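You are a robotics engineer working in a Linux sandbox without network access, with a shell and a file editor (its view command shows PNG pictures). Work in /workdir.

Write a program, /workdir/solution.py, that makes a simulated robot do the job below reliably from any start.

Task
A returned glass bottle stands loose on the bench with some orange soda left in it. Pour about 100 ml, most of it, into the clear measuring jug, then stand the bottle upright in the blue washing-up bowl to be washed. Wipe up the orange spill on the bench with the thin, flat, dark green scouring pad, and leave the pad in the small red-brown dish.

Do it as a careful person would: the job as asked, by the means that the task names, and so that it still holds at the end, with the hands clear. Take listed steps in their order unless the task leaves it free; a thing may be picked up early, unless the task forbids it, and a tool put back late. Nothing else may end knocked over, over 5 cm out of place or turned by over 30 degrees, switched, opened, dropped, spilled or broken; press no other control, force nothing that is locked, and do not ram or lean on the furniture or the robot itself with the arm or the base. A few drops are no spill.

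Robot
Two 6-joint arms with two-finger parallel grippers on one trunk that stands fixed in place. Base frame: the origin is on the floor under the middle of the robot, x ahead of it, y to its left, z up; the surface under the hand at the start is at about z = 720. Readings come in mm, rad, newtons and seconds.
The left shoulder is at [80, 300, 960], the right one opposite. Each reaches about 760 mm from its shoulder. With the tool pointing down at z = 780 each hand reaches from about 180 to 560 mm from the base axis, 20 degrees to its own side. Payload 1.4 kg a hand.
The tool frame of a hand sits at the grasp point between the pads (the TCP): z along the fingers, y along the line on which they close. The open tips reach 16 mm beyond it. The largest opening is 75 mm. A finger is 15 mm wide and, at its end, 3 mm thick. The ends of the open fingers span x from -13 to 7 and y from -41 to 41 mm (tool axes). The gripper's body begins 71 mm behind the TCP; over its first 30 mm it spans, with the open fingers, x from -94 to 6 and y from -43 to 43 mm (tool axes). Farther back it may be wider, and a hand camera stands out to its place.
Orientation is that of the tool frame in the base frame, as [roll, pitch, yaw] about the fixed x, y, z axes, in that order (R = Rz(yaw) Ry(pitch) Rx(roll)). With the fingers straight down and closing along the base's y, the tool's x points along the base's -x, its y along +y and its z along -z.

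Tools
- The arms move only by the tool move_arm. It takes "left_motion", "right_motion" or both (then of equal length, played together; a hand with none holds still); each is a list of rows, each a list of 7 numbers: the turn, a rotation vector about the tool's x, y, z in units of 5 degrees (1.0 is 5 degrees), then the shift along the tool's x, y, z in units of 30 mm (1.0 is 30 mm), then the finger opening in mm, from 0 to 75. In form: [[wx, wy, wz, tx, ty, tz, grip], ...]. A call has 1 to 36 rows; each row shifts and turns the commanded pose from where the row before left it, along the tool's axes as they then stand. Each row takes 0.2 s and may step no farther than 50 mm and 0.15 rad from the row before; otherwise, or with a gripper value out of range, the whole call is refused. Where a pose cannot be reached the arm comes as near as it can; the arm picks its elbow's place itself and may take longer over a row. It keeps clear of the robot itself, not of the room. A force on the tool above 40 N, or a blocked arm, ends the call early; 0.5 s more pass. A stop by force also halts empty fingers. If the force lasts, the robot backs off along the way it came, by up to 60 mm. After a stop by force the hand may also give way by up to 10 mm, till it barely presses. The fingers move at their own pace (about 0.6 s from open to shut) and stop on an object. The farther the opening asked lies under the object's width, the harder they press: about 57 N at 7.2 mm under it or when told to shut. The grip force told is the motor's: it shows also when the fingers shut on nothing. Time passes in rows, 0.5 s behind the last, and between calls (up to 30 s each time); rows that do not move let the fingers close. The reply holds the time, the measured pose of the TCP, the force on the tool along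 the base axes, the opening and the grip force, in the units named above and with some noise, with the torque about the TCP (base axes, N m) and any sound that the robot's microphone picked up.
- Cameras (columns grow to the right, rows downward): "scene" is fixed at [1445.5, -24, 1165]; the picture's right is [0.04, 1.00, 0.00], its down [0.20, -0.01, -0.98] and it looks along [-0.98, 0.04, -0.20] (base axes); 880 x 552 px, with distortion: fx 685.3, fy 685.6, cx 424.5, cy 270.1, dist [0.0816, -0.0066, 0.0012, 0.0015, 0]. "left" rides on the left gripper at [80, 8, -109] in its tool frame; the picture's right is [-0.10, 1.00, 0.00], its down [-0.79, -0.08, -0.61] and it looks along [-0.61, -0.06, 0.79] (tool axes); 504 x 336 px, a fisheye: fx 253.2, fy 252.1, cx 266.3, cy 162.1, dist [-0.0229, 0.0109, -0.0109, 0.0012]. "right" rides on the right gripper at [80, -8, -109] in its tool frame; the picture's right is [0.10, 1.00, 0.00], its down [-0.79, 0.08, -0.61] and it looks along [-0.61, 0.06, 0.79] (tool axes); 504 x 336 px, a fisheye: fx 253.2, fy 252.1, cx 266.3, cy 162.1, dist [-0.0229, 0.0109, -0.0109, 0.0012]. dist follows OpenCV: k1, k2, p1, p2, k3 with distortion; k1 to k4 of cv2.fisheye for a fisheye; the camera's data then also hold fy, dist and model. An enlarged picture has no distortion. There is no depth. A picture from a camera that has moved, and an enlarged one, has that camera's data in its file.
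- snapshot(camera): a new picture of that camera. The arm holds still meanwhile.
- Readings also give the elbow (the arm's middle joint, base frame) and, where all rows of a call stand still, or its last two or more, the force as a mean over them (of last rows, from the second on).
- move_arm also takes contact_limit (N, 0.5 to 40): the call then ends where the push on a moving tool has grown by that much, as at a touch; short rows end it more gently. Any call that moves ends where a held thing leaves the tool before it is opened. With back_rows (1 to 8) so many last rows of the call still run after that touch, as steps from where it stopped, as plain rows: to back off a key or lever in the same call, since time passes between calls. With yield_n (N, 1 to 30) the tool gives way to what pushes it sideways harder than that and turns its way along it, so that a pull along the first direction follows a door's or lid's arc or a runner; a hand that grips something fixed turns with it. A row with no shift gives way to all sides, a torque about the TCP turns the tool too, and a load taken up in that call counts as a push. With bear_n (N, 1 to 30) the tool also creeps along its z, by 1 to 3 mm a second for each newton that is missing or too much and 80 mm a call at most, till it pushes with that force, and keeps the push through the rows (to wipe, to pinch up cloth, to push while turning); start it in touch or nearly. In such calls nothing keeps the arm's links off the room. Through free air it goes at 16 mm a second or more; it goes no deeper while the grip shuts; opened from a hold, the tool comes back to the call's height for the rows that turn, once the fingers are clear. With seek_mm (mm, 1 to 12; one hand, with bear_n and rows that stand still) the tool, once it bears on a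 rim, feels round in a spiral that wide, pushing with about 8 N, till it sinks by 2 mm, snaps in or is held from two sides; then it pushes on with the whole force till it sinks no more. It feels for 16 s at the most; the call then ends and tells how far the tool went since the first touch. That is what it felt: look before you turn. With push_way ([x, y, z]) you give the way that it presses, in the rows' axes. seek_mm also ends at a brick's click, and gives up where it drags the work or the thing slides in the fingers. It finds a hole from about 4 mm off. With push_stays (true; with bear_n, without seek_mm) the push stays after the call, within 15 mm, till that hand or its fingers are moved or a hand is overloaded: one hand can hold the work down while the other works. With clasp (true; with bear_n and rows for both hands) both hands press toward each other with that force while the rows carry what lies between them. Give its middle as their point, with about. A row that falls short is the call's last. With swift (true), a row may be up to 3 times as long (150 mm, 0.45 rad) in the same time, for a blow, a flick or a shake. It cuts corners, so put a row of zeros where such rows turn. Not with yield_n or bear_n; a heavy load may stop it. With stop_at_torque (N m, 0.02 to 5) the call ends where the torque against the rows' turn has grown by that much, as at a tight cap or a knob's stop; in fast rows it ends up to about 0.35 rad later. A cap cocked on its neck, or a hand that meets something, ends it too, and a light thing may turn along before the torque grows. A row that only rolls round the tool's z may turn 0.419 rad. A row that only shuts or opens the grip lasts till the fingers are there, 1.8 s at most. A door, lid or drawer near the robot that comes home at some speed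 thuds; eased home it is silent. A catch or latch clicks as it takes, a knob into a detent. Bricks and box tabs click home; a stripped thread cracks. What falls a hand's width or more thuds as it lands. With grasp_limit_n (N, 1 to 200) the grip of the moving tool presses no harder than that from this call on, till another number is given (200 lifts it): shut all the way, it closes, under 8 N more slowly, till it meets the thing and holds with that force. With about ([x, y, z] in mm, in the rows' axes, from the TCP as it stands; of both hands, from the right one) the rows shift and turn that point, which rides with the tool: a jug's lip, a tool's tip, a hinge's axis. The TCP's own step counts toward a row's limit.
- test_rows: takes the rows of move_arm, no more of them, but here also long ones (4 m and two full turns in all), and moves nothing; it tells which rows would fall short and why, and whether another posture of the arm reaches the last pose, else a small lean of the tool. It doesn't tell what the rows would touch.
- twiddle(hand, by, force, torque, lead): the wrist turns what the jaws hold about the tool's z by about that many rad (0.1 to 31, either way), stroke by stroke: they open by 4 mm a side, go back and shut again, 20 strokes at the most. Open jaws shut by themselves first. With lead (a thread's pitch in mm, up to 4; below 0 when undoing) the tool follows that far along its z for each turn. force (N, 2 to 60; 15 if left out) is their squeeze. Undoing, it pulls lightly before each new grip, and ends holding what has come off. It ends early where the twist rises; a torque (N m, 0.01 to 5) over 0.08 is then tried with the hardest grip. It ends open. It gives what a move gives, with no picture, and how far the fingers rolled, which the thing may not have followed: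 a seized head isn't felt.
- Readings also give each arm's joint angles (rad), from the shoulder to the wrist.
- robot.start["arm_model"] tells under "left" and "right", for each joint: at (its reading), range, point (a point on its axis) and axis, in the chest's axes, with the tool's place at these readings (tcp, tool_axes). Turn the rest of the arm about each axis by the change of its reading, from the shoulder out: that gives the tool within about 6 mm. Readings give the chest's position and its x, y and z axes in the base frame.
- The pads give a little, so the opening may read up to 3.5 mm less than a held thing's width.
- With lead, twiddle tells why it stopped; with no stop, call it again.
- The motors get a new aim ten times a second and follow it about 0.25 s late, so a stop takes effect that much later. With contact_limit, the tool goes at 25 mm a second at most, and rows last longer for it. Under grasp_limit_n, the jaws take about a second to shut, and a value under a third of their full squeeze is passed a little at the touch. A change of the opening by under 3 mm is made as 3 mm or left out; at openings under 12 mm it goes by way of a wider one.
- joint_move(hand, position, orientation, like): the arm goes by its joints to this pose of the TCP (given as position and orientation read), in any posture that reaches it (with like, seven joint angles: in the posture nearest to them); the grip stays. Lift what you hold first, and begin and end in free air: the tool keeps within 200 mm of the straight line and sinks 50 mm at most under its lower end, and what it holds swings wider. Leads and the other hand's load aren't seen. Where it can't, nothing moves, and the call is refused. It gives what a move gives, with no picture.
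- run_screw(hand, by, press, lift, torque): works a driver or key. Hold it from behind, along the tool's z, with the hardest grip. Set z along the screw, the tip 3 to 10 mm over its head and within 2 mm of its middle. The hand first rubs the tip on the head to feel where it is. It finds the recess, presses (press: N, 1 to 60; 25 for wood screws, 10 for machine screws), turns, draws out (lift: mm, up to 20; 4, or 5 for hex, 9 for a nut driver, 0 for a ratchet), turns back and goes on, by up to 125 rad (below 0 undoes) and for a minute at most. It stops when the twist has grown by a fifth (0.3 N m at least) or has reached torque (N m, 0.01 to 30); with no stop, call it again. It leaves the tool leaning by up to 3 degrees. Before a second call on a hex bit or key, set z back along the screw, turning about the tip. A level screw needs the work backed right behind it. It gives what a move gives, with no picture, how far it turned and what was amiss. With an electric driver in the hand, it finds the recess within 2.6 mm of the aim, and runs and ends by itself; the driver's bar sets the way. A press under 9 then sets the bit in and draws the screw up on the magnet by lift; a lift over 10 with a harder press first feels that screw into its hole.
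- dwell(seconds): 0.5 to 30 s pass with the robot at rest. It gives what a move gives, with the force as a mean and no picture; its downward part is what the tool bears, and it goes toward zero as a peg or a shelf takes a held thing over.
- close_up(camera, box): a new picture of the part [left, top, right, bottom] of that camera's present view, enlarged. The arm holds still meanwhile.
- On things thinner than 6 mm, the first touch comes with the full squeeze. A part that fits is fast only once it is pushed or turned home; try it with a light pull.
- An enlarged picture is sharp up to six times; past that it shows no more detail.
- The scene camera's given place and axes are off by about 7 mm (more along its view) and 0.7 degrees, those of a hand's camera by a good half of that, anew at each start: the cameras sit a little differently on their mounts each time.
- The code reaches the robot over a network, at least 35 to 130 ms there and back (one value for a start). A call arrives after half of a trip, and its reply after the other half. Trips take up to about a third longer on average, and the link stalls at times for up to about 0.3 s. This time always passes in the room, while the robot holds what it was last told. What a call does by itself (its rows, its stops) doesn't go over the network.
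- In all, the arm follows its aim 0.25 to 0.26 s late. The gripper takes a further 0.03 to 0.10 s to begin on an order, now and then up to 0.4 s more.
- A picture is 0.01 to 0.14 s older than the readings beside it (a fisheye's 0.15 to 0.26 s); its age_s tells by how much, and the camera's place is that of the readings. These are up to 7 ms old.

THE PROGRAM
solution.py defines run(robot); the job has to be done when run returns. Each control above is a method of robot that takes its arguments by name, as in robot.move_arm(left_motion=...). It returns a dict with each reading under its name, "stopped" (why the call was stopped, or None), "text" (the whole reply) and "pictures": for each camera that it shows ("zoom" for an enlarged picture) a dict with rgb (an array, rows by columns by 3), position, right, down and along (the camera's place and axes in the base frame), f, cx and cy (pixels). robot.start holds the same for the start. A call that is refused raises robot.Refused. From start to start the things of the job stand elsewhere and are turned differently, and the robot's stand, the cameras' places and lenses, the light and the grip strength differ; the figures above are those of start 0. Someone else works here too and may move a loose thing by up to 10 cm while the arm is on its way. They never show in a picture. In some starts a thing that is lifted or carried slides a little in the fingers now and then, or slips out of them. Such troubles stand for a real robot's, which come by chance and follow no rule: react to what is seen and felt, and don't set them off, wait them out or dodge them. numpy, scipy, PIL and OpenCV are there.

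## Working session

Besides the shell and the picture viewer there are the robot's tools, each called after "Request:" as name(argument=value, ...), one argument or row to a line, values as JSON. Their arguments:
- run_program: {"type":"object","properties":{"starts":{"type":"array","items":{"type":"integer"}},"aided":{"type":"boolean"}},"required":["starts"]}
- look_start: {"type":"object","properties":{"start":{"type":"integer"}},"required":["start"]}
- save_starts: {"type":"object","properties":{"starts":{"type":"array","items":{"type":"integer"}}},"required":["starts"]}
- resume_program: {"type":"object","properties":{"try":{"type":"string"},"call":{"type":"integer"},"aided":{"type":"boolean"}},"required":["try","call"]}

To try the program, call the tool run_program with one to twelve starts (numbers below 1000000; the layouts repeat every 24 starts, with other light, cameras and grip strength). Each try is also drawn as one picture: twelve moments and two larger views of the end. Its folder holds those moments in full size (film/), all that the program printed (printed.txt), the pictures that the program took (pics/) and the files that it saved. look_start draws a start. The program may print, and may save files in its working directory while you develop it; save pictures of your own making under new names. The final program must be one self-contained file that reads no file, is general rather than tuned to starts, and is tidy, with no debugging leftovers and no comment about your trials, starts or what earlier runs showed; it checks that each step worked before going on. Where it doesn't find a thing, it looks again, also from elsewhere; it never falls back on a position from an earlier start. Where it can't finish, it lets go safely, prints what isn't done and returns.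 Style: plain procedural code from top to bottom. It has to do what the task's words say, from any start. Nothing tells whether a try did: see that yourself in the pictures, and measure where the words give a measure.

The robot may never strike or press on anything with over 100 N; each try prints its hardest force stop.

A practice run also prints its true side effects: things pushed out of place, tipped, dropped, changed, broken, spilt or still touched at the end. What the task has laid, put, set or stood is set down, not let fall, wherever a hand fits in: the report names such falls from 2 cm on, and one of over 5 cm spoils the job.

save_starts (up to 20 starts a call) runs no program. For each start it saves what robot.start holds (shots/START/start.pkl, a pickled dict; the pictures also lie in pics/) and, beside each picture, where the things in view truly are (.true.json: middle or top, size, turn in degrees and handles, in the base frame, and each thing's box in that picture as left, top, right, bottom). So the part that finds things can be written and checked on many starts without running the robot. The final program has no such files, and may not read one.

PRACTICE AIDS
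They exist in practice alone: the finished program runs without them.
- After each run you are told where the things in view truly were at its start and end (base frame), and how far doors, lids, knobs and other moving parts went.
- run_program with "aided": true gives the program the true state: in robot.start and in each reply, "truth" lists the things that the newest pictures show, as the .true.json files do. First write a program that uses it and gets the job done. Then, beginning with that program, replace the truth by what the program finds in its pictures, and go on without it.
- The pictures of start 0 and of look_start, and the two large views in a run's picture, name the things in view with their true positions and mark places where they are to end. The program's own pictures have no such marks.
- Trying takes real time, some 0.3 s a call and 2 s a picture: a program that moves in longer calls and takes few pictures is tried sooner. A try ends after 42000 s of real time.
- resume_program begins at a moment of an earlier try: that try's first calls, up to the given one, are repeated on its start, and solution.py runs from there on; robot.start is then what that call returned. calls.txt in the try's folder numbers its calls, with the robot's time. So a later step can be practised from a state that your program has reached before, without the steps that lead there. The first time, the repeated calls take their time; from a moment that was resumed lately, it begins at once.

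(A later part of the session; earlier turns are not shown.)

View /workdir/dev/m_scene0.png

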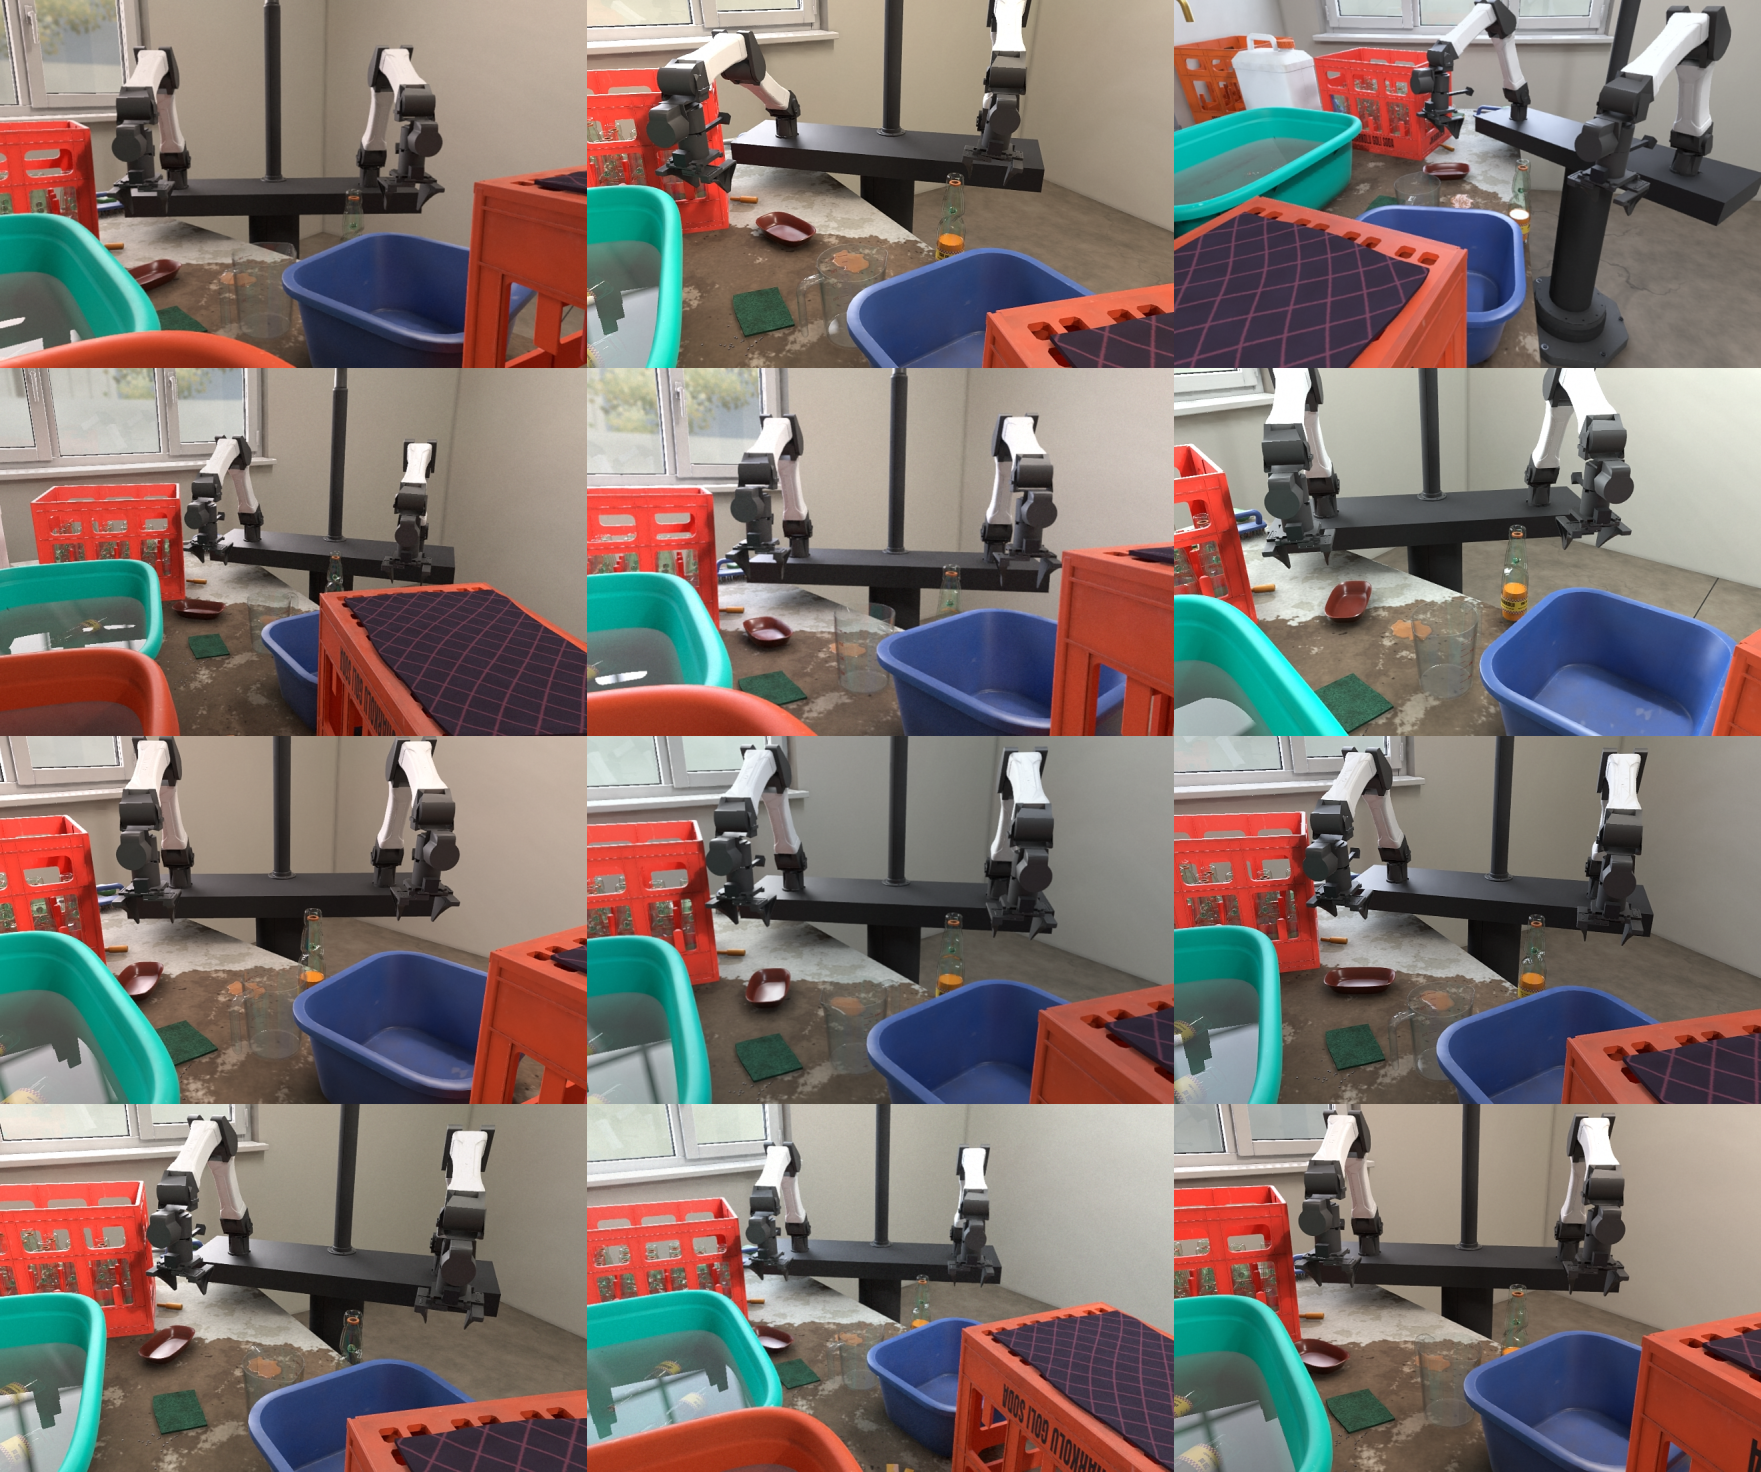

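View /workdir/dev/m_hand0.png

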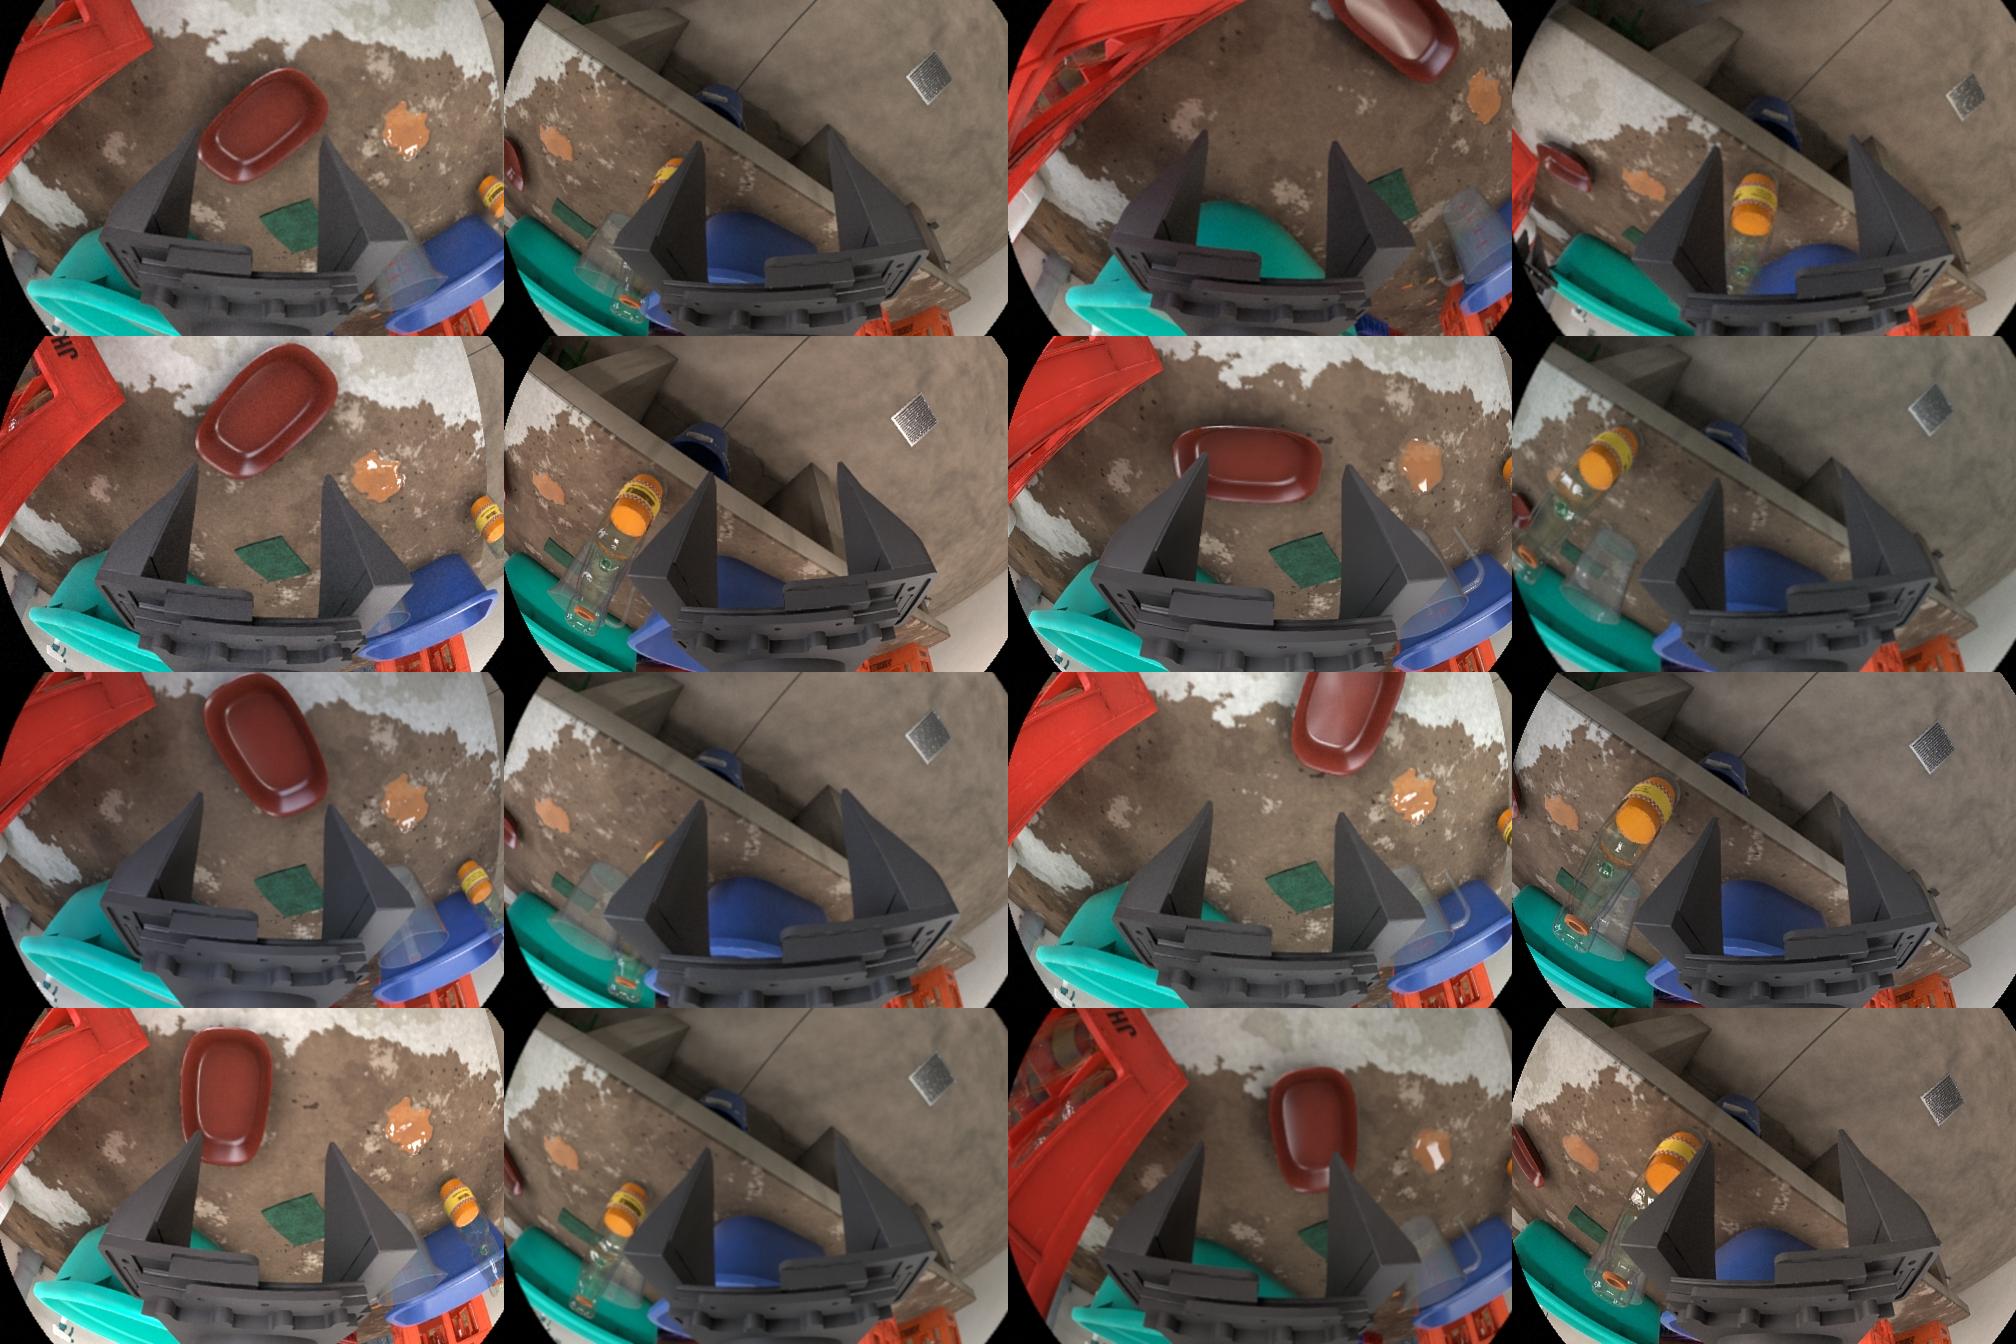

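View /workdir/dev/m_scene1.png

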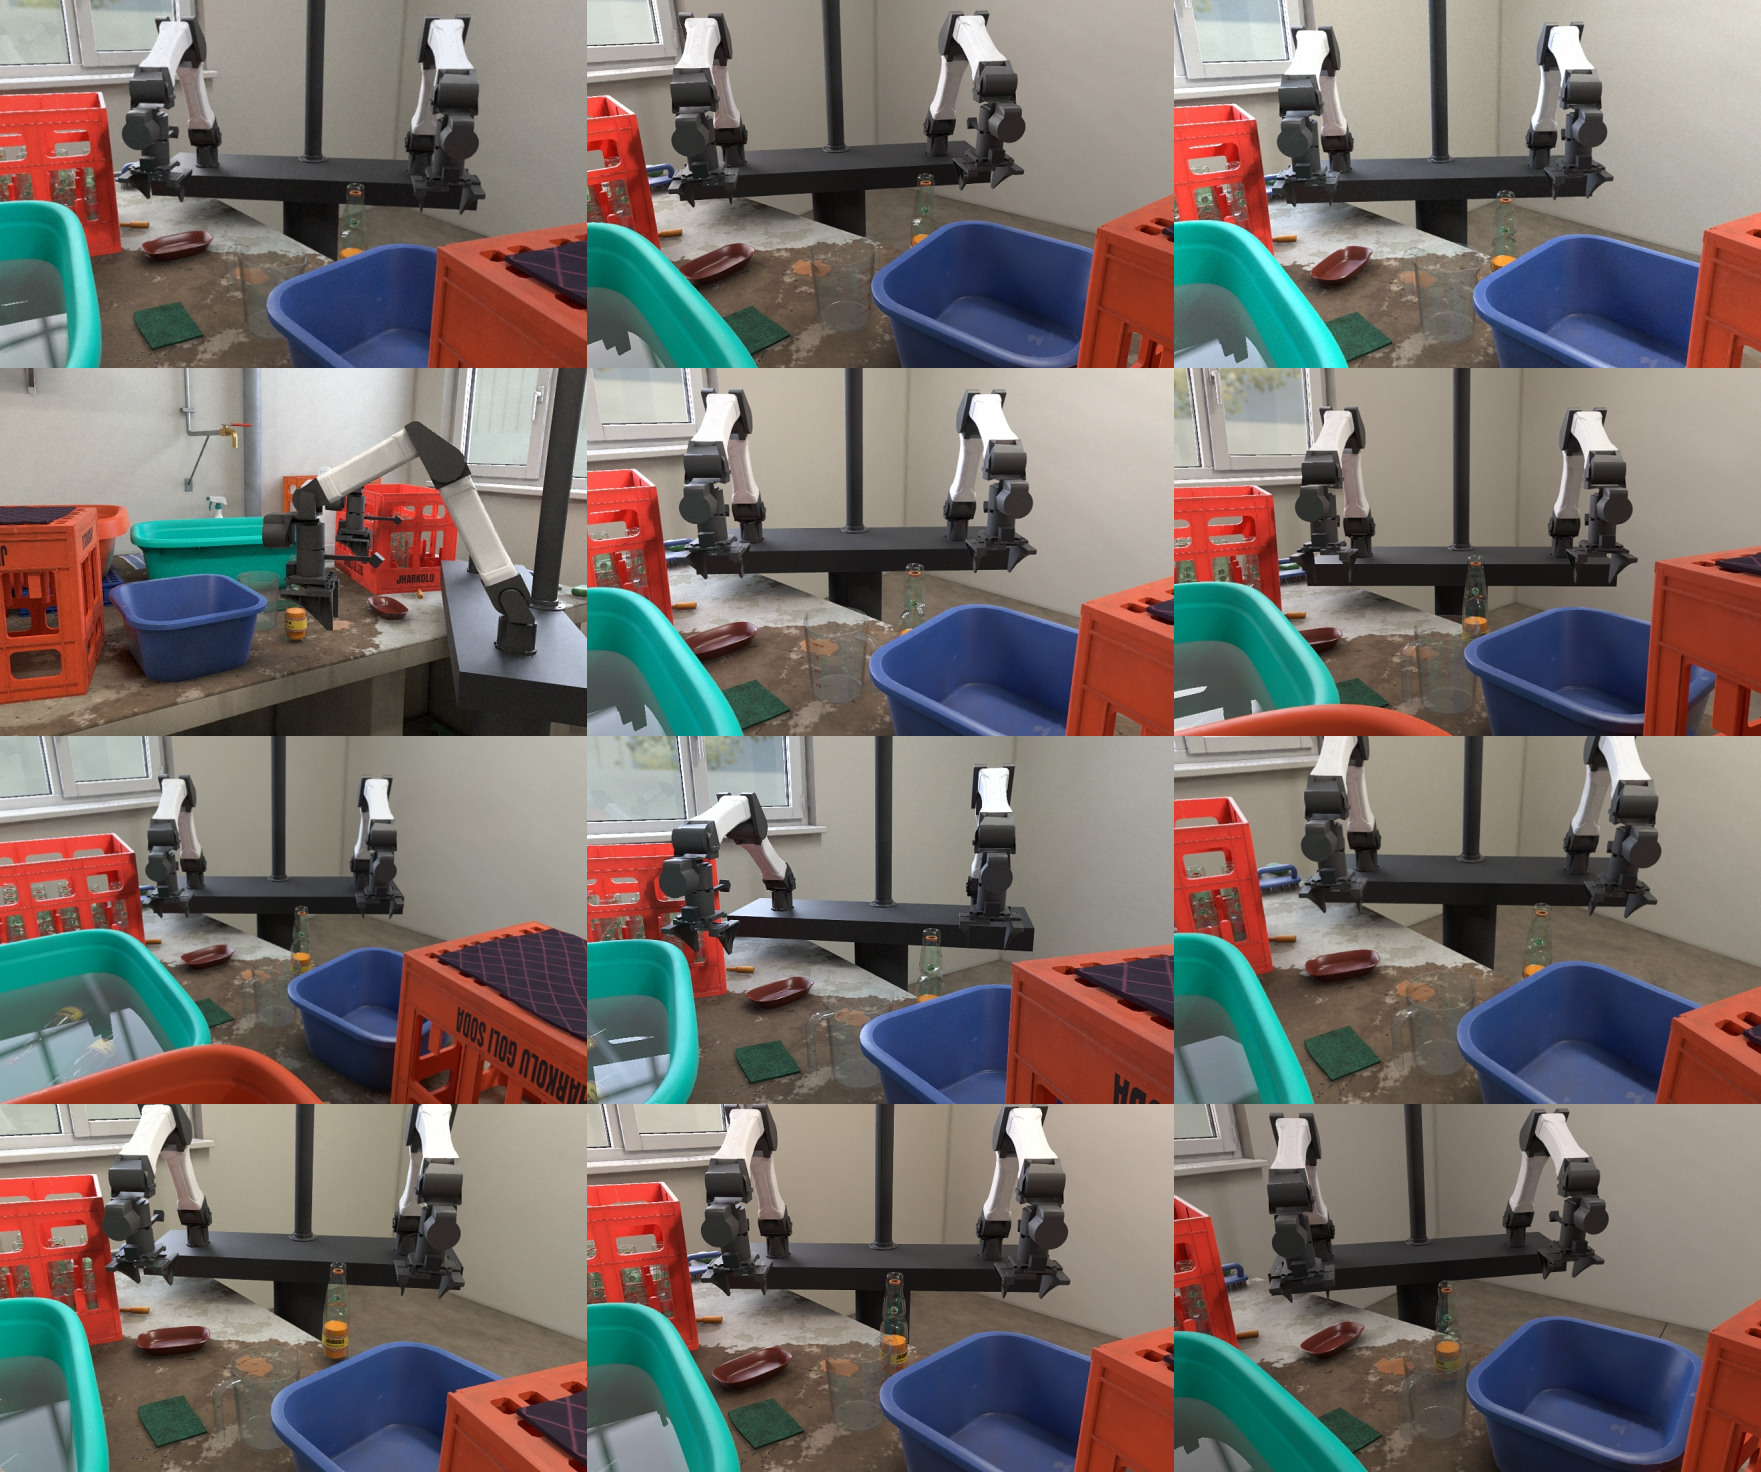

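```bash
cd /workdir; python3 - <<'E'
import json,pickle,glob,numpy as np
for i in range(24):
    s=pickle.load(open(f'shots/{i}/start.pkl','rb'))
    T={}
    for c in ['scene','left','right']:
        for t in json.load(open(f'shots/{i}/pics/000_{c}.true.json'))['things']:
            T[t['name']]=t
    print(i,s['right_position'],s['right_orientation'],s['left_position'],s['left_orientation'],[ (k,v['centre']) for k,v in T.items() if k not in ('spare bottle','measuring jug','washing up bowl','scouring pad','soap dish','clean bottle','marble opener')])
E
```

```text
0 [398.9, -301.0, 884.2] [3.138, 0.007, -3.14] [397.6, 303.0, 885.7] [3.135, 0.003, 3.142] [('clean bottle crate', [343.0, -694.0, 895.0])]
1 [498.0, -297.4, 885.9] [3.135, 0.007, -3.133] [305.7, 298.8, 884.5] [-3.14, 0.001, 3.131] [('clean bottle crate', [379.0, -588.0, 895.0])]
2 [393.6, -299.5, 884.3] [-3.136, -0.014, -3.133] [397.3, 300.4, 884.8] [3.136, 0.002, 3.133] [('clean bottle crate', [379.0, -729.0, 895.0])]
3 [398.0, -301.6, 884.4] [-3.141, 0.004, -3.142] [397.6, 297.8, 885.2] [-3.134, 0.002, 3.135] [('clean bottle crate', [343.0, -694.0, 895.0])]
4 [397.1, -299.4, 884.2] [-3.135, 0.0, -3.133] [397.0, 299.4, 884.7] [3.136, -0.002, 3.133] [('clean bottle crate', [343.0, -694.0, 895.0])]
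5 [396.6, -299.5, 884.4] [-3.135, -0.002, -3.129] [397.6, 299.6, 885.2] [3.135, 0.003, 3.131] [('clean bottle crate', [343.0, -694.0, 895.0])]
6 [396.6, -298.8, 884.3] [-3.136, -0.001, -3.131] [397.5, 299.5, 884.9] [3.137, 0.003, 3.131] [('clean bottle crate', [343.0, -694.0, 895.0])]
7 [397.3, -301.5, 884.4] [3.136, 0.0, 3.14] [398.0, 297.1, 885.1] [-3.133, 0.005, 3.131] [('clean bottle crate', [379.0, -658.0, 895.0])]
8 [397.6, -300.7, 882.8] [-3.136, 0.0, -3.137] [397.6, 299.8, 885.3] [3.137, 0.005, 3.133] [('clean bottle crate', [379.0, -658.0, 895.0])]
9 [396.0, -299.9, 884.0] [-3.135, -0.006, -3.133] [397.8, 300.1, 884.3] [3.135, 0.005, 3.134] [('clean bottle crate', [343.0, -694.0, 895.0])]
10 [394.1, -302.0, 884.1] [3.14, -0.014, 3.14] [394.0, 297.4, 890.3] [-3.135, -0.012, 3.133] [('clean bottle crate', [379.0, -658.0, 895.0])]
11 [397.1, -299.4, 884.3] [-3.134, 0.0, -3.131] [397.2, 299.6, 884.9] [-3.135, 0.002, 3.14] [('clean bottle crate', [379.0, -658.0, 895.0])]
12 [398.3, -299.5, 884.4] [-3.136, 0.005, -3.133] [397.6, 301.5, 884.8] [3.135, 0.003, 3.137] [('clean bottle crate', [343.0, -694.0, 895.0])]
13 [398.0, -300.0, 884.5] [-3.133, 0.003, -3.133] [398.2, 302.9, 885.2] [3.136, 0.005, -3.141] [('clean bottle crate', [343.0, -694.0, 895.0])]
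14 [399.1, -297.2, 884.1] [3.135, 0.007, -3.133] [397.8, 300.0, 886.0] [3.136, 0.007, 3.131] [('clean bottle crate', [379.0, -658.0, 895.0])]
15 [394.9, -300.0, 884.3] [-3.133, -0.01, -3.133] [397.9, 302.5, 884.9] [3.135, 0.005, -3.141] [('clean bottle crate', [343.0, -694.0, 895.0])]
16 [397.2, -301.4, 884.1] [3.14, 0.0, -3.141] [394.3, 302.8, 887.1] [3.137, -0.012, -3.14] [('clean bottle crate', [343.0, -694.0, 895.0])]
17 [393.7, -300.6, 885.0] [3.133, -0.014, -3.14] [396.8, 300.7, 886.0] [-3.134, -0.001, -3.141] [('clean bottle crate', [343.0, -694.0, 895.0])]
18 [397.5, -302.4, 884.7] [-3.138, 0.002, 3.141] [397.2, 298.5, 885.6] [3.141, 0.002, 3.133] [('clean bottle crate', [379.0, -658.0, 895.0])]
19 [497.4, -299.5, 876.4] [-3.136, 0.007, 3.138] [396.7, 302.7, 884.5] [3.134, 0.002, 3.139] [('clean bottle crate', [379.0, -588.0, 895.0])]
20 [393.5, -297.7, 884.3] [3.135, -0.016, -3.133] [396.0, 298.1, 885.1] [-3.136, -0.005, 3.135] [('clean bottle crate', [379.0, -729.0, 895.0])]
21 [399.2, -301.7, 884.6] [-3.141, 0.009, -3.14] [397.4, 297.5, 886.1] [-3.133, 0.004, 3.133] [('clean bottle crate', [379.0, -658.0, 895.0])]
22 [398.3, -299.9, 884.5] [-3.133, 0.003, -3.131] [398.2, 301.4, 885.5] [3.135, 0.007, 3.136] [('clean bottle crate', [343.0, -694.0, 895.0])]
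23 [399.2, -303.5, 884.0] [-3.132, 0.008, -3.14] [397.7, 300.6, 884.6] [-3.134, 0.004, -3.14] [('clean bottle crate', [379.0, -729.0, 895.0])]
```

```bash
cd /workdir; cat > solution.py <<'E'
import numpy as np, os, json, sys
from scipy.spatial.transform import Rotation as Rot
def run(robot):
    print(os.getcwd(), os.listdir('.'), sys.version)
    s=robot.start
    print([k for k in s])
    print(json.dumps(s.get('truth'))[:1500])
    z=[0,0,0,0,0,0,75]
    for i in range(3):
        r=robot.move_arm(left_motion=[z,z])
        print(r['time'],r['left_position'],r['left_orientation'],list(r['pictures']))
    print(r['text'])
    print([k for k in r])
    for i in range(3):
        r=robot.move_arm(left_motion=[[0,0,0,0,0,-1,75]]*2)
        print(r['time'],r['left_position'],r['left_orientation'],list(r['pictures']))
    for i in range(3):
        r=robot.move_arm(left_motion=[[0,0,0,0,0,1,75]]*2)
        print(r['time'],r['left_position'],r['left_orientation'],list(r['pictures']))
    for i in range(6):
        r=robot.move_arm(left_motion=[[0,0,0,0,0,-0.1,75]])
        print(r['time'],r['left_position'],r['left_orientation'],list(r['pictures']))
    r=robot.test_rows(left_motion=[[0,0,0,-10,0,0,75]])
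    print(r)
    r=robot.close_up(camera='scene',box=[450,330,640,560])
    print(r['text'], {k:(v if k!='rgb' else v.shape) for k,v in r['pictures']['zoom'].items()})
    r=robot.close_up(camera='scene',box=[380,380,560,540])
    r=robot.close_up(camera='left',box=[60,80,220,290])
    print(r['text'], {k:(v if k!='rgb' else v.shape) for k,v in r['pictures']['zoom'].items()})
    r=robot.snapshot(camera='left')
    print(r['text'])
    print(json.dumps(r.get('truth'))[:1500])
E
```

```text
(no output)
```

Request:
run_program(
  starts=[21],
  aided=true,
)

```text
start 21: the program crashed; ended at 14 s after 17 calls; force stops 0; side effects: none; picture: runs/003_start21/film.png
truly, at the start (base frame, mm): spare bottle middle [424.0, 119.0, 834.0], turned 91.0 degrees; measuring jug middle [710.0, -3.0, 792.0], turned -45.0 degrees; washing up bowl middle [806.0, 240.0, 795.0], turned -45.0 degrees; scouring pad middle [689.0, -175.0, 723.0], its own corners [[714.0, -99.0, 723.0], [614.0, -174.0, 723.0], [663.0, -248.0, 725.0], [762.0, -173.0, 723.0]], 100% lying open; soap dish middle [426.0, -258.0, 735.0], turned 109.0 degrees; clean bottle middle [388.0, -455.0, 842.0], turned 83.0 degrees; clean bottle middle [325.0, -489.0, 842.0], turned -36.0 degrees; clean bottle middle [421.0, -518.0, 842.0], turned 111.0 degrees; marble opener middle [258.0, -428.0, 729.0], turned -176.0 degrees; clean bottle middle [359.0, -550.0, 842.0], turned -13.0 degrees; clean bottle middle [454.0, -578.0, 842.0], turned 124.0 degrees; clean bottle middle [394.0, -612.0, 842.0], turned -57.0 degrees; clean bottle middle [487.0, -637.0, 842.0], turned 122.0 degrees; clean bottle middle [331.0, -644.0, 842.0], turned -65.0 degrees; clean bottle crate middle [379.0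, -658.0, 895.0], turned -61.0 degrees; clean bottle middle [425.0, -672.0, 842.0], turned -14.0 degrees
truly, at the end (base frame, mm): spare bottle middle [424.0, 119.0, 834.0], turned 91.0 degrees; measuring jug middle [710.0, -3.0, 792.0], turned -45.0 degrees; washing up bowl middle [806.0, 240.0, 795.0], turned -45.0 degrees; scouring pad middle [689.0, -175.0, 723.0], its own corners [[714.0, -99.0, 723.0], [614.0, -174.0, 723.0], [663.0, -248.0, 725.0], [762.0, -173.0, 723.0]], 100% lying open; soap dish middle [426.0, -258.0, 735.0], turned 109.0 degrees; clean bottle middle [388.0, -455.0, 842.0], turned 83.0 degrees; clean bottle middle [325.0, -489.0, 842.0], turned -36.0 degrees; clean bottle middle [421.0, -518.0, 842.0], turned 111.0 degrees; marble opener middle [258.0, -428.0, 729.0], turned -176.0 degrees; clean bottle middle [359.0, -550.0, 842.0], turned -13.0 degrees; clean bottle middle [454.0, -578.0, 842.0], turned 124.0 degrees; clean bottle middle [394.0, -612.0, 842.0], turned -57.0 degrees; clean bottle middle [487.0, -637.0, 842.0], turned 122.0 degrees; clean bottle middle [331.0, -644.0, 842.0], turned -65.0 degrees; clean bottle crate middle [379.0, -658.0, 895.0], turned -61.0 degrees; clean bottle middle [425.0, -672.0, 842.0], turned -14.0 degrees
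723.0], [614.0, -174.0, 723.0], [663.0, -248.0, 725.0], [762.0, -173.0, 723.0]], 'lies_open': 1.0}, {'name': 'soap dish', 'centre': [426.0, -258.0, 735.0], 'size': [168.0, 96.0, 30.0], 'yaw': 109.0, 'tilt': 0, 'foot_top_z': [720.0, 750.0]}, {'name': 'clean bottle', 'centre': [388.0, -455.0, 842.0], 'size': [59.0, 56.0, 228.0], 'yaw': 83.0, 'tilt': 0, 'foot_top_z': [728.0, 956.0]}, {'name': 'clean bottle', 'centre': [325.0, -489.0, 842.0], 'size': [59.0, 56.0, 228.0], 'yaw': -36.0, 'tilt': 0, 'foot_top_z': [728.0, 956.0]}, {'name': 'clean bottle', 'centre': [421.0, -518.0, 842.0], 'size': [59.0, 56.0, 228.0], 'yaw': 111.0, 'tilt': 0, 'foot_top_z': [728.0, 956.0]}, {'name': 'marble opener', 'centre': [258.0, -428.0, 729.0], 'size': [19.0, 19.0, 78.0], 'yaw': -176.0, 'tilt': 90, 'foot_top_z': [716.0, 741.0]}, {'name': 'clean bottle', 'centre': [359.0, -550.0, 842.0], 'size': [59.0, 56.0, 228.0], 'yaw': -13.0, 'tilt': 0, 'foot_top_z': [728.0, 956.0]}, {'name': 'clean bottle', 'centre': [454.0, -578.0, 842.0], 'size': [59.0, 56.0, 228.0], 'yaw': 124.0, 'tilt': 0, 'foot_top_z': [728.0, 956.0]}, {'name': 'clean bottle', 'centre': [394.0, -612.0, 842.0], 'size': [59.0, 56.0, 228.0], 'yaw': -57.0, 'tilt': 0, 'foot_top_z': [728.0, 956.0]}, {'name': 'clean bottle', 'centre': [487.0, -637.0, 842.0], 'size': [59.0, 56.0, 228.0], 'yaw': 122.0, 'tilt': 0, 'foot_top_z': [728.0, 956.0]}, {'name': 'clean bottle', 'centre': [331.0, -644.0, 842.0], 'size': [59.0, 56.0, 228.0], 'yaw': -65.0, 'tilt': 0, 'foot_top_z': [728.0, 956.0]}, {'name': 'clean bottle crate', 'centre': [379.0, -658.0, 895.0], 'size': [433.0, 296.0, 350.0], 'yaw': -61.0, 'tilt': 0, 'foot_top_z': [720.0, 1070.0], 'handles': [[227.0, -499.0, 1049.0], [431.0, -872.0, 1049.0]]}, {'name': 'clean bottle', 'centre': [425.0, -672.0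, 842.0], 'size': [59.0, 56.0, 228.0], 'yaw': -14.0, 'tilt': 0, 'foot_top_z': [728.0, 956.0]}], 'pictures': {}}
Traceback (most recent call last):
  File "solution.py", line 25, in run
    r=robot.close_up(camera='scene',box=[450,330,640,560])
Refused: 560 is not a number from 0 to 552
```

```bash
cd /workdir; ls -R runs | head -40; cut -c1-400 runs/003_start21/printed.txt | head -60; cat runs/003_start21/calls.txt | cut -c1-200 | tail -5
```

```text
runs:
003_start21

runs/003_start21:
calls.txt
film
film.png
pics
printed.txt
solution.py

runs/003_start21/film:
00_0s.png
01_0s.png
02_6s.png
03_6s.png
04_6s.png
05_6s.png
06_11s.png
07_11s.png
08_11s.png
09_11s.png
10_14s.png
11_14s.png

runs/003_start21/pics:
000_left.json
000_left.png
000_right.json
000_right.png
000_scene.json
000_scene.png
/workdir/runs/003_start21 ['.link', 'solution.py', 'printed.txt', 'pics'] 3.13.15 (main, Aug  5 2026, 12:25:43) [GCC 15.3.0]
['stopped', 'text', 'time', 'left_position', 'left_orientation', 'left_ft_force', 'left_moment', 'left_grip_width', 'left_finger_force', 'left_joint angles', 'left_elbow', 'right_position', 'right_orientation', 'right_ft_force', 'right_moment', 'right_grip_width', 'right_finger_force', 'right_joint angles', 'right_elbow', 'chest position', 'chest axes', 'truth', 'pictures', 'arm_model']
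[{"name": "spare bottle", "centre": [424.0, 119.0, 834.0], "size": [59.0, 56.0, 228.0], "yaw": 91.0, "tilt": 0, "foot_top_z": [720.0, 948.0]}, {"name": "measuring jug", "centre": [710.0, -3.0, 792.0], "size": [173.0, 120.0, 145.0], "yaw": -45.0, "tilt": 0, "foot_top_z": [720.0, 865.0], "handles": [[767.0, -60.0, 800.0]]}, {"name": "washing up bowl", "centre": [806.0, 240.0, 795.0], "size": [360.0,
1.0 [397.4, 297.3, 886.1] [-3.133, 0.004, 3.133] []
2.0 [397.4, 297.3, 886.1] [-3.133, 0.004, 3.133] []
3.0 [397.4, 297.3, 886.1] [-3.133, 0.004, 3.133] []
time: 3.0
left_position: [397.4, 297.3, 886.1]
left_orientation: [-3.133, 0.004, 3.133]
left_ft_force: [1.2, 0.1, -0.8]
left_mean force: [0.16, -0.19, 0.05]
left_moment: [0.02, 0.02, -0.02]
left_grip_width: 75.1
left_finger_force: 0.0
left_joint angles: [0.003, 0.464, 0.0, 1.627, 1.047, 1.562, -0.005]
left_elbow: [198.1, 299.0, 1195.8]
right_position: [399.3, -301.9, 884.6]
right_orientation: [-3.141, 0.009, -3.14]
right_ft_force: [0.4, 0.8, 0.4]
right_mean force: [0.29, 0.01, 0.13]
right_moment: [0.01, 0.0, 0.02]
right_grip_width: 75.1
right_finger_force: 0.0
right_joint angles: [-0.003, 0.468, 0.0, 1.627, 1.038, 1.571, -0.005]
right_elbow: [198.9, -301.0, 1195.9]
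left joints allow a turn about the tool's z of: [2.094, -2.094]
chest position: [-0.1, 0.1, 959.9]
chest axes: [[1.0, 0.0, 0.0], [0.0, 1.0, 0.0], [0.0, 0.0, 1.0]]
['stopped', 'text', 'time', 'left_position', 'left_orientation', 'left_ft_force', 'left_mean force', 'left_moment', 'left_grip_width', 'left_finger_force', 'left_joint angles', 'left_elbow', 'right_position', 'right_orientation', 'right_ft_force', 'right_mean force', 'right_moment', 'right_grip_width', 'right_finger_force', 'right_joint angles', 'right_elbow', "left joints allow a turn about the t
4.0 [394.4, 297.5, 940.6] [-3.133, -0.012, 3.133] []
4.9 [395.6, 297.9, 1005.5] [-3.133, 0.005, 3.134] []
5.7 [396.0, 297.9, 1012.4] [-3.133, 0.012, 3.135] []
6.7 [397.6, 297.9, 949.1] [-3.133, -0.002, 3.135] []
7.7 [398.2, 296.9, 896.0] [-3.133, 0.025, 3.133] []
8.7 [399.9, 297.5, 835.9] [-3.133, 0.023, 3.133] []
9.5 [399.5, 297.9, 836.0] [-3.133, 0.019, 3.133] []
10.2 [397.6, 297.4, 836.5] [-3.133, 0.012, 3.133] []
11.0 [395.0, 297.3, 837.1] [-3.133, 0.0, 3.133] []
11.8 [393.7, 297.5, 837.8] [-3.133, -0.005, 3.133] []
12.6 [394.5, 297.2, 840.5] [-3.133, -0.005, 3.133] []
13.4 [393.4, 297.1, 842.4] [-3.133, -0.01, 3.133] []
{'stopped': None, 'text': 'left hand would fall short: row 1 (row 1: joint 4 at its end (1 is at the shoulder); short by 159.0 mm and 0.0 rad; no clear posture reaches the last pose from here)', 'left hand would fall short': 'row 1 (row 1: joint 4 at its end (1 is at the shoulder); short by 159.0 mm and 0.0 rad; no clear posture reaches the last pose from here)', 'truth': [{'name': 'spare bottle',
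Traceback (most recent call last):
  File "solution.py", line 25, in run
    r=robot.close_up(camera='scene',box=[450,330,640,560])
Refused: 560 is not a number from 0 to 552
12 11.0 s move_arm
13 11.8 s move_arm
14 12.6 s move_arm
15 13.4 s move_arm
16 13.5 s test_rows
```

```bash
cd /workdir; cat > dev/kin.py <<'E'
import numpy as np
from scipy.spatial.transform import Rotation as Rot
from scipy.optimize import least_squares
J=[0,1,3,4,5,6]
def rv(v): return Rot.from_rotvec(v).as_matrix()
def fk(model,q,full=False):
    """q: six joints -> R,p in base frame"""
    R=np.eye(3); t=np.zeros(3); pts=[]
    for k,j in enumerate(J):
        a=np.array(model['axis'][j]); a=a/np.linalg.norm(a); p=np.array(model['point'][j])
        pts.append(R@p+t+[0,0,960])
        Rj=rv(a*(q[k]-model['at'][j]))
        t=t+R@(p-Rj@p); R=R@Rj
    T=np.array(model['tool_axes']).T
    u,_,v=np.linalg.svd(T); T=u@v
    P=R@np.array(model['tcp'])+t+[0,0,960]
    if full: return R@T,P,pts
    return R@T,P
def ik(model,R,p,q0=None):
    lo=np.array([model['range'][j][0] for j in J]); hi=np.array([model['range'][j][1] for j in J])
    if q0 is None: q0=np.array([model['at'][j] for j in J])
    def f(q):
        Rq,pq=fk(model,q)
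        return np.r_[pq-p,200*Rot.from_matrix(Rq@R.T).as_rotvec()]
    s=least_squares(f,np.clip(q0,lo+1e-3,hi-1e-3),bounds=(lo,hi))
    return s.x,np.linalg.norm(s.fun),np.minimum(s.x-lo,hi-s.x)
def aim(az,down,roll=0):
    """tool z at azimuth az, pitched down by 'down' (deg); camera below; roll about tool z"""
    az,down,roll=np.radians([az,down,roll])
    z=np.array([np.cos(az)*np.cos(down),np.sin(az)*np.cos(down),-np.sin(down)])
    y=np.array([-np.sin(az),np.cos(az),0]); x=np.cross(y,z)
    return np.c_[x,y,z]@rv([0,0,roll])
E
cat > dev/t1.py <<'E'
import pickle,sys; sys.path.insert(0,'/workdir/dev')
from kin import *
s=pickle.load(open('/workdir/shots/0/start.pkl','rb')); M=s['arm_model']
np.set_printoptions(precision=2,suppress=True,linewidth=150)
print(fk(M['left'],[0.003,0.464,1.627,1.047,1.562,-0.005]))
print('pad')
for p in [(654,-210),(689,-245),(689,-104),(620,-200)]:
    for down in [90,80,70,60,50,45]:
        az=np.degrees(np.arctan2(p[1]+300,p[0]-60))
        q,e,m=ik(M['right'],aim(az,down),np.array([*p,730.]))
        print(p,down,q,round(e,1))
print('bottle')
for p in [(401,91),(563,-18),(474,231),(575,128)]:
    for down in [0,15,30,45]:
        az=np.degrees(np.arctan2(p[1]-300,p[0]-60))
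        q,e,m=ik(M['left'],aim(az,down),np.array([*p,860.]))
        print(p,down,q,round(e,1))
E
python3 dev/t1.py
```

```text
(array([[-1.  ,  0.01,  0.  ],
       [ 0.01,  1.  , -0.01],
       [-0.  , -0.01, -1.  ]]), array([397.41, 297.74, 885.93]))
pad
(654, -210) 90 [ 0.15  1.55  0.24  1.09  1.57 -0.  ] 69.0
(654, -210) 80 [ 0.15  1.55  0.24  1.01  1.57 -0.  ] 42.0
(654, -210) 70 [ 0.15  1.56  0.24  0.94  1.57 -0.  ] 15.2
(654, -210) 60 [ 0.15  1.32  0.76  0.54  1.57 -0.  ] 0.0
(654, -210) 50 [ 0.15  1.15  1.18  0.11  1.57 -0.  ] 0.0
(654, -210) 45 [ 0.15  1.11  1.32 -0.07  1.57 -0.  ] 0.0
(689, -245) 90 [ 0.09  1.55  0.24  1.01  1.57 -0.  ] 88.4
(689, -245) 80 [ 0.09  1.56  0.24  0.93  1.57 -0.  ] 61.6
(689, -245) 70 [ 0.09  1.56  0.24  0.85  1.57 -0.  ] 35.0
(689, -245) 60 [ 0.09  1.58  0.24  0.77  1.57 -0.  ] 8.6
(689, -245) 50 [ 0.09  1.3   0.87  0.27  1.57 -0.  ] 0.0
(689, -245) 45 [ 0.09  1.23  1.06  0.06  1.57 -0.  ] 0.0
(689, -104) 90 [ 0.3   1.56  0.24  0.94  1.57 -0.  ] 106.0
(689, -104) 80 [ 0.3   1.56  0.24  0.86  1.57 -0.  ] 79.3
(689, -104) 70 [ 0.3   1.57  0.24  0.78  1.57 -0.  ] 52.9
(689, -104) 60 [ 0.3   1.59  0.24  0.69  1.57 -0.  ] 26.9
(689, -104) 50 [ 0.3   1.61  0.24  0.59  1.57 -0.  ] 1.4
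(689, -104) 45 [ 0.3   1.39  0.73  0.24  1.57 -0.  ] 0.0
(620, -200) 90 [ 0.18  1.54  0.24  1.17  1.57 -0.  ] 48.8
(620, -200) 80 [ 0.18  1.55  0.24  1.1   1.57 -0.  ] 21.8
(620, -200) 70 [ 0.18  1.38  0.6   0.82  1.57 -0.  ] 0.0
(620, -200) 60 [ 0.18  1.14  1.12  0.35  1.57 -0.  ] 0.0
(620, -200) 50 [ 0.18  1.04  1.42 -0.02  1.57 -0.  ] 0.0
(620, -200) 45 [ 0.18  1.01  1.54 -0.19  1.57 -0.  ] 0.0
bottle
(401, 91) 0 [ 0.55  0.46  2.78 -1.54  1.57 -0.  ] 29.4
(401, 91) 15 [ 0.55  0.35  2.76 -1.28  1.57 -0.  ] 0.0
(401, 91) 30 [ 0.55  0.16  2.58 -0.65  1.57 -0.  ] 0.0
(401, 91) 45 [ 0.55  0.17  2.32 -0.14  1.57 -0.  ] 0.0
(563, -18) 0 [ 0.56  0.91  1.95 -1.29  1.57 -0.  ] 0.0
(563, -18) 15 [ 0.56  0.77  1.87 -0.8   1.57 -0.  ] 0.0
(563, -18) 30 [ 0.56  0.74  1.65 -0.29  1.57 -0.  ] 0.0
(563, -18) 45 [ 0.56  0.84  1.28  0.24  1.57 -0.  ] 0.0
(474, 231) 0 [ 0.17  0.52  2.7  -1.54  1.57 -0.  ] 25.2
(474, 231) 15 [ 0.17  0.39  2.67 -1.23  1.57 -0.  ] 0.0
(474, 231) 30 [ 0.17  0.22  2.5  -0.63  1.57 -0.  ] 0.0
(474, 231) 45 [ 0.17  0.24  2.24 -0.12  1.57 -0.  ] 0.0
(575, 128) 0 [ 0.32  0.82  2.2  -1.45  1.57 -0.  ] 0.0
(575, 128) 15 [ 0.32  0.64  2.13 -0.94  1.57 -0.  ] 0.0
(575, 128) 30 [ 0.32  0.58  1.93 -0.42  1.57 -0.  ] 0.0
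(575, 128) 45 [ 0.32  0.64  1.63  0.09  1.57 -0.  ] 0.0
```

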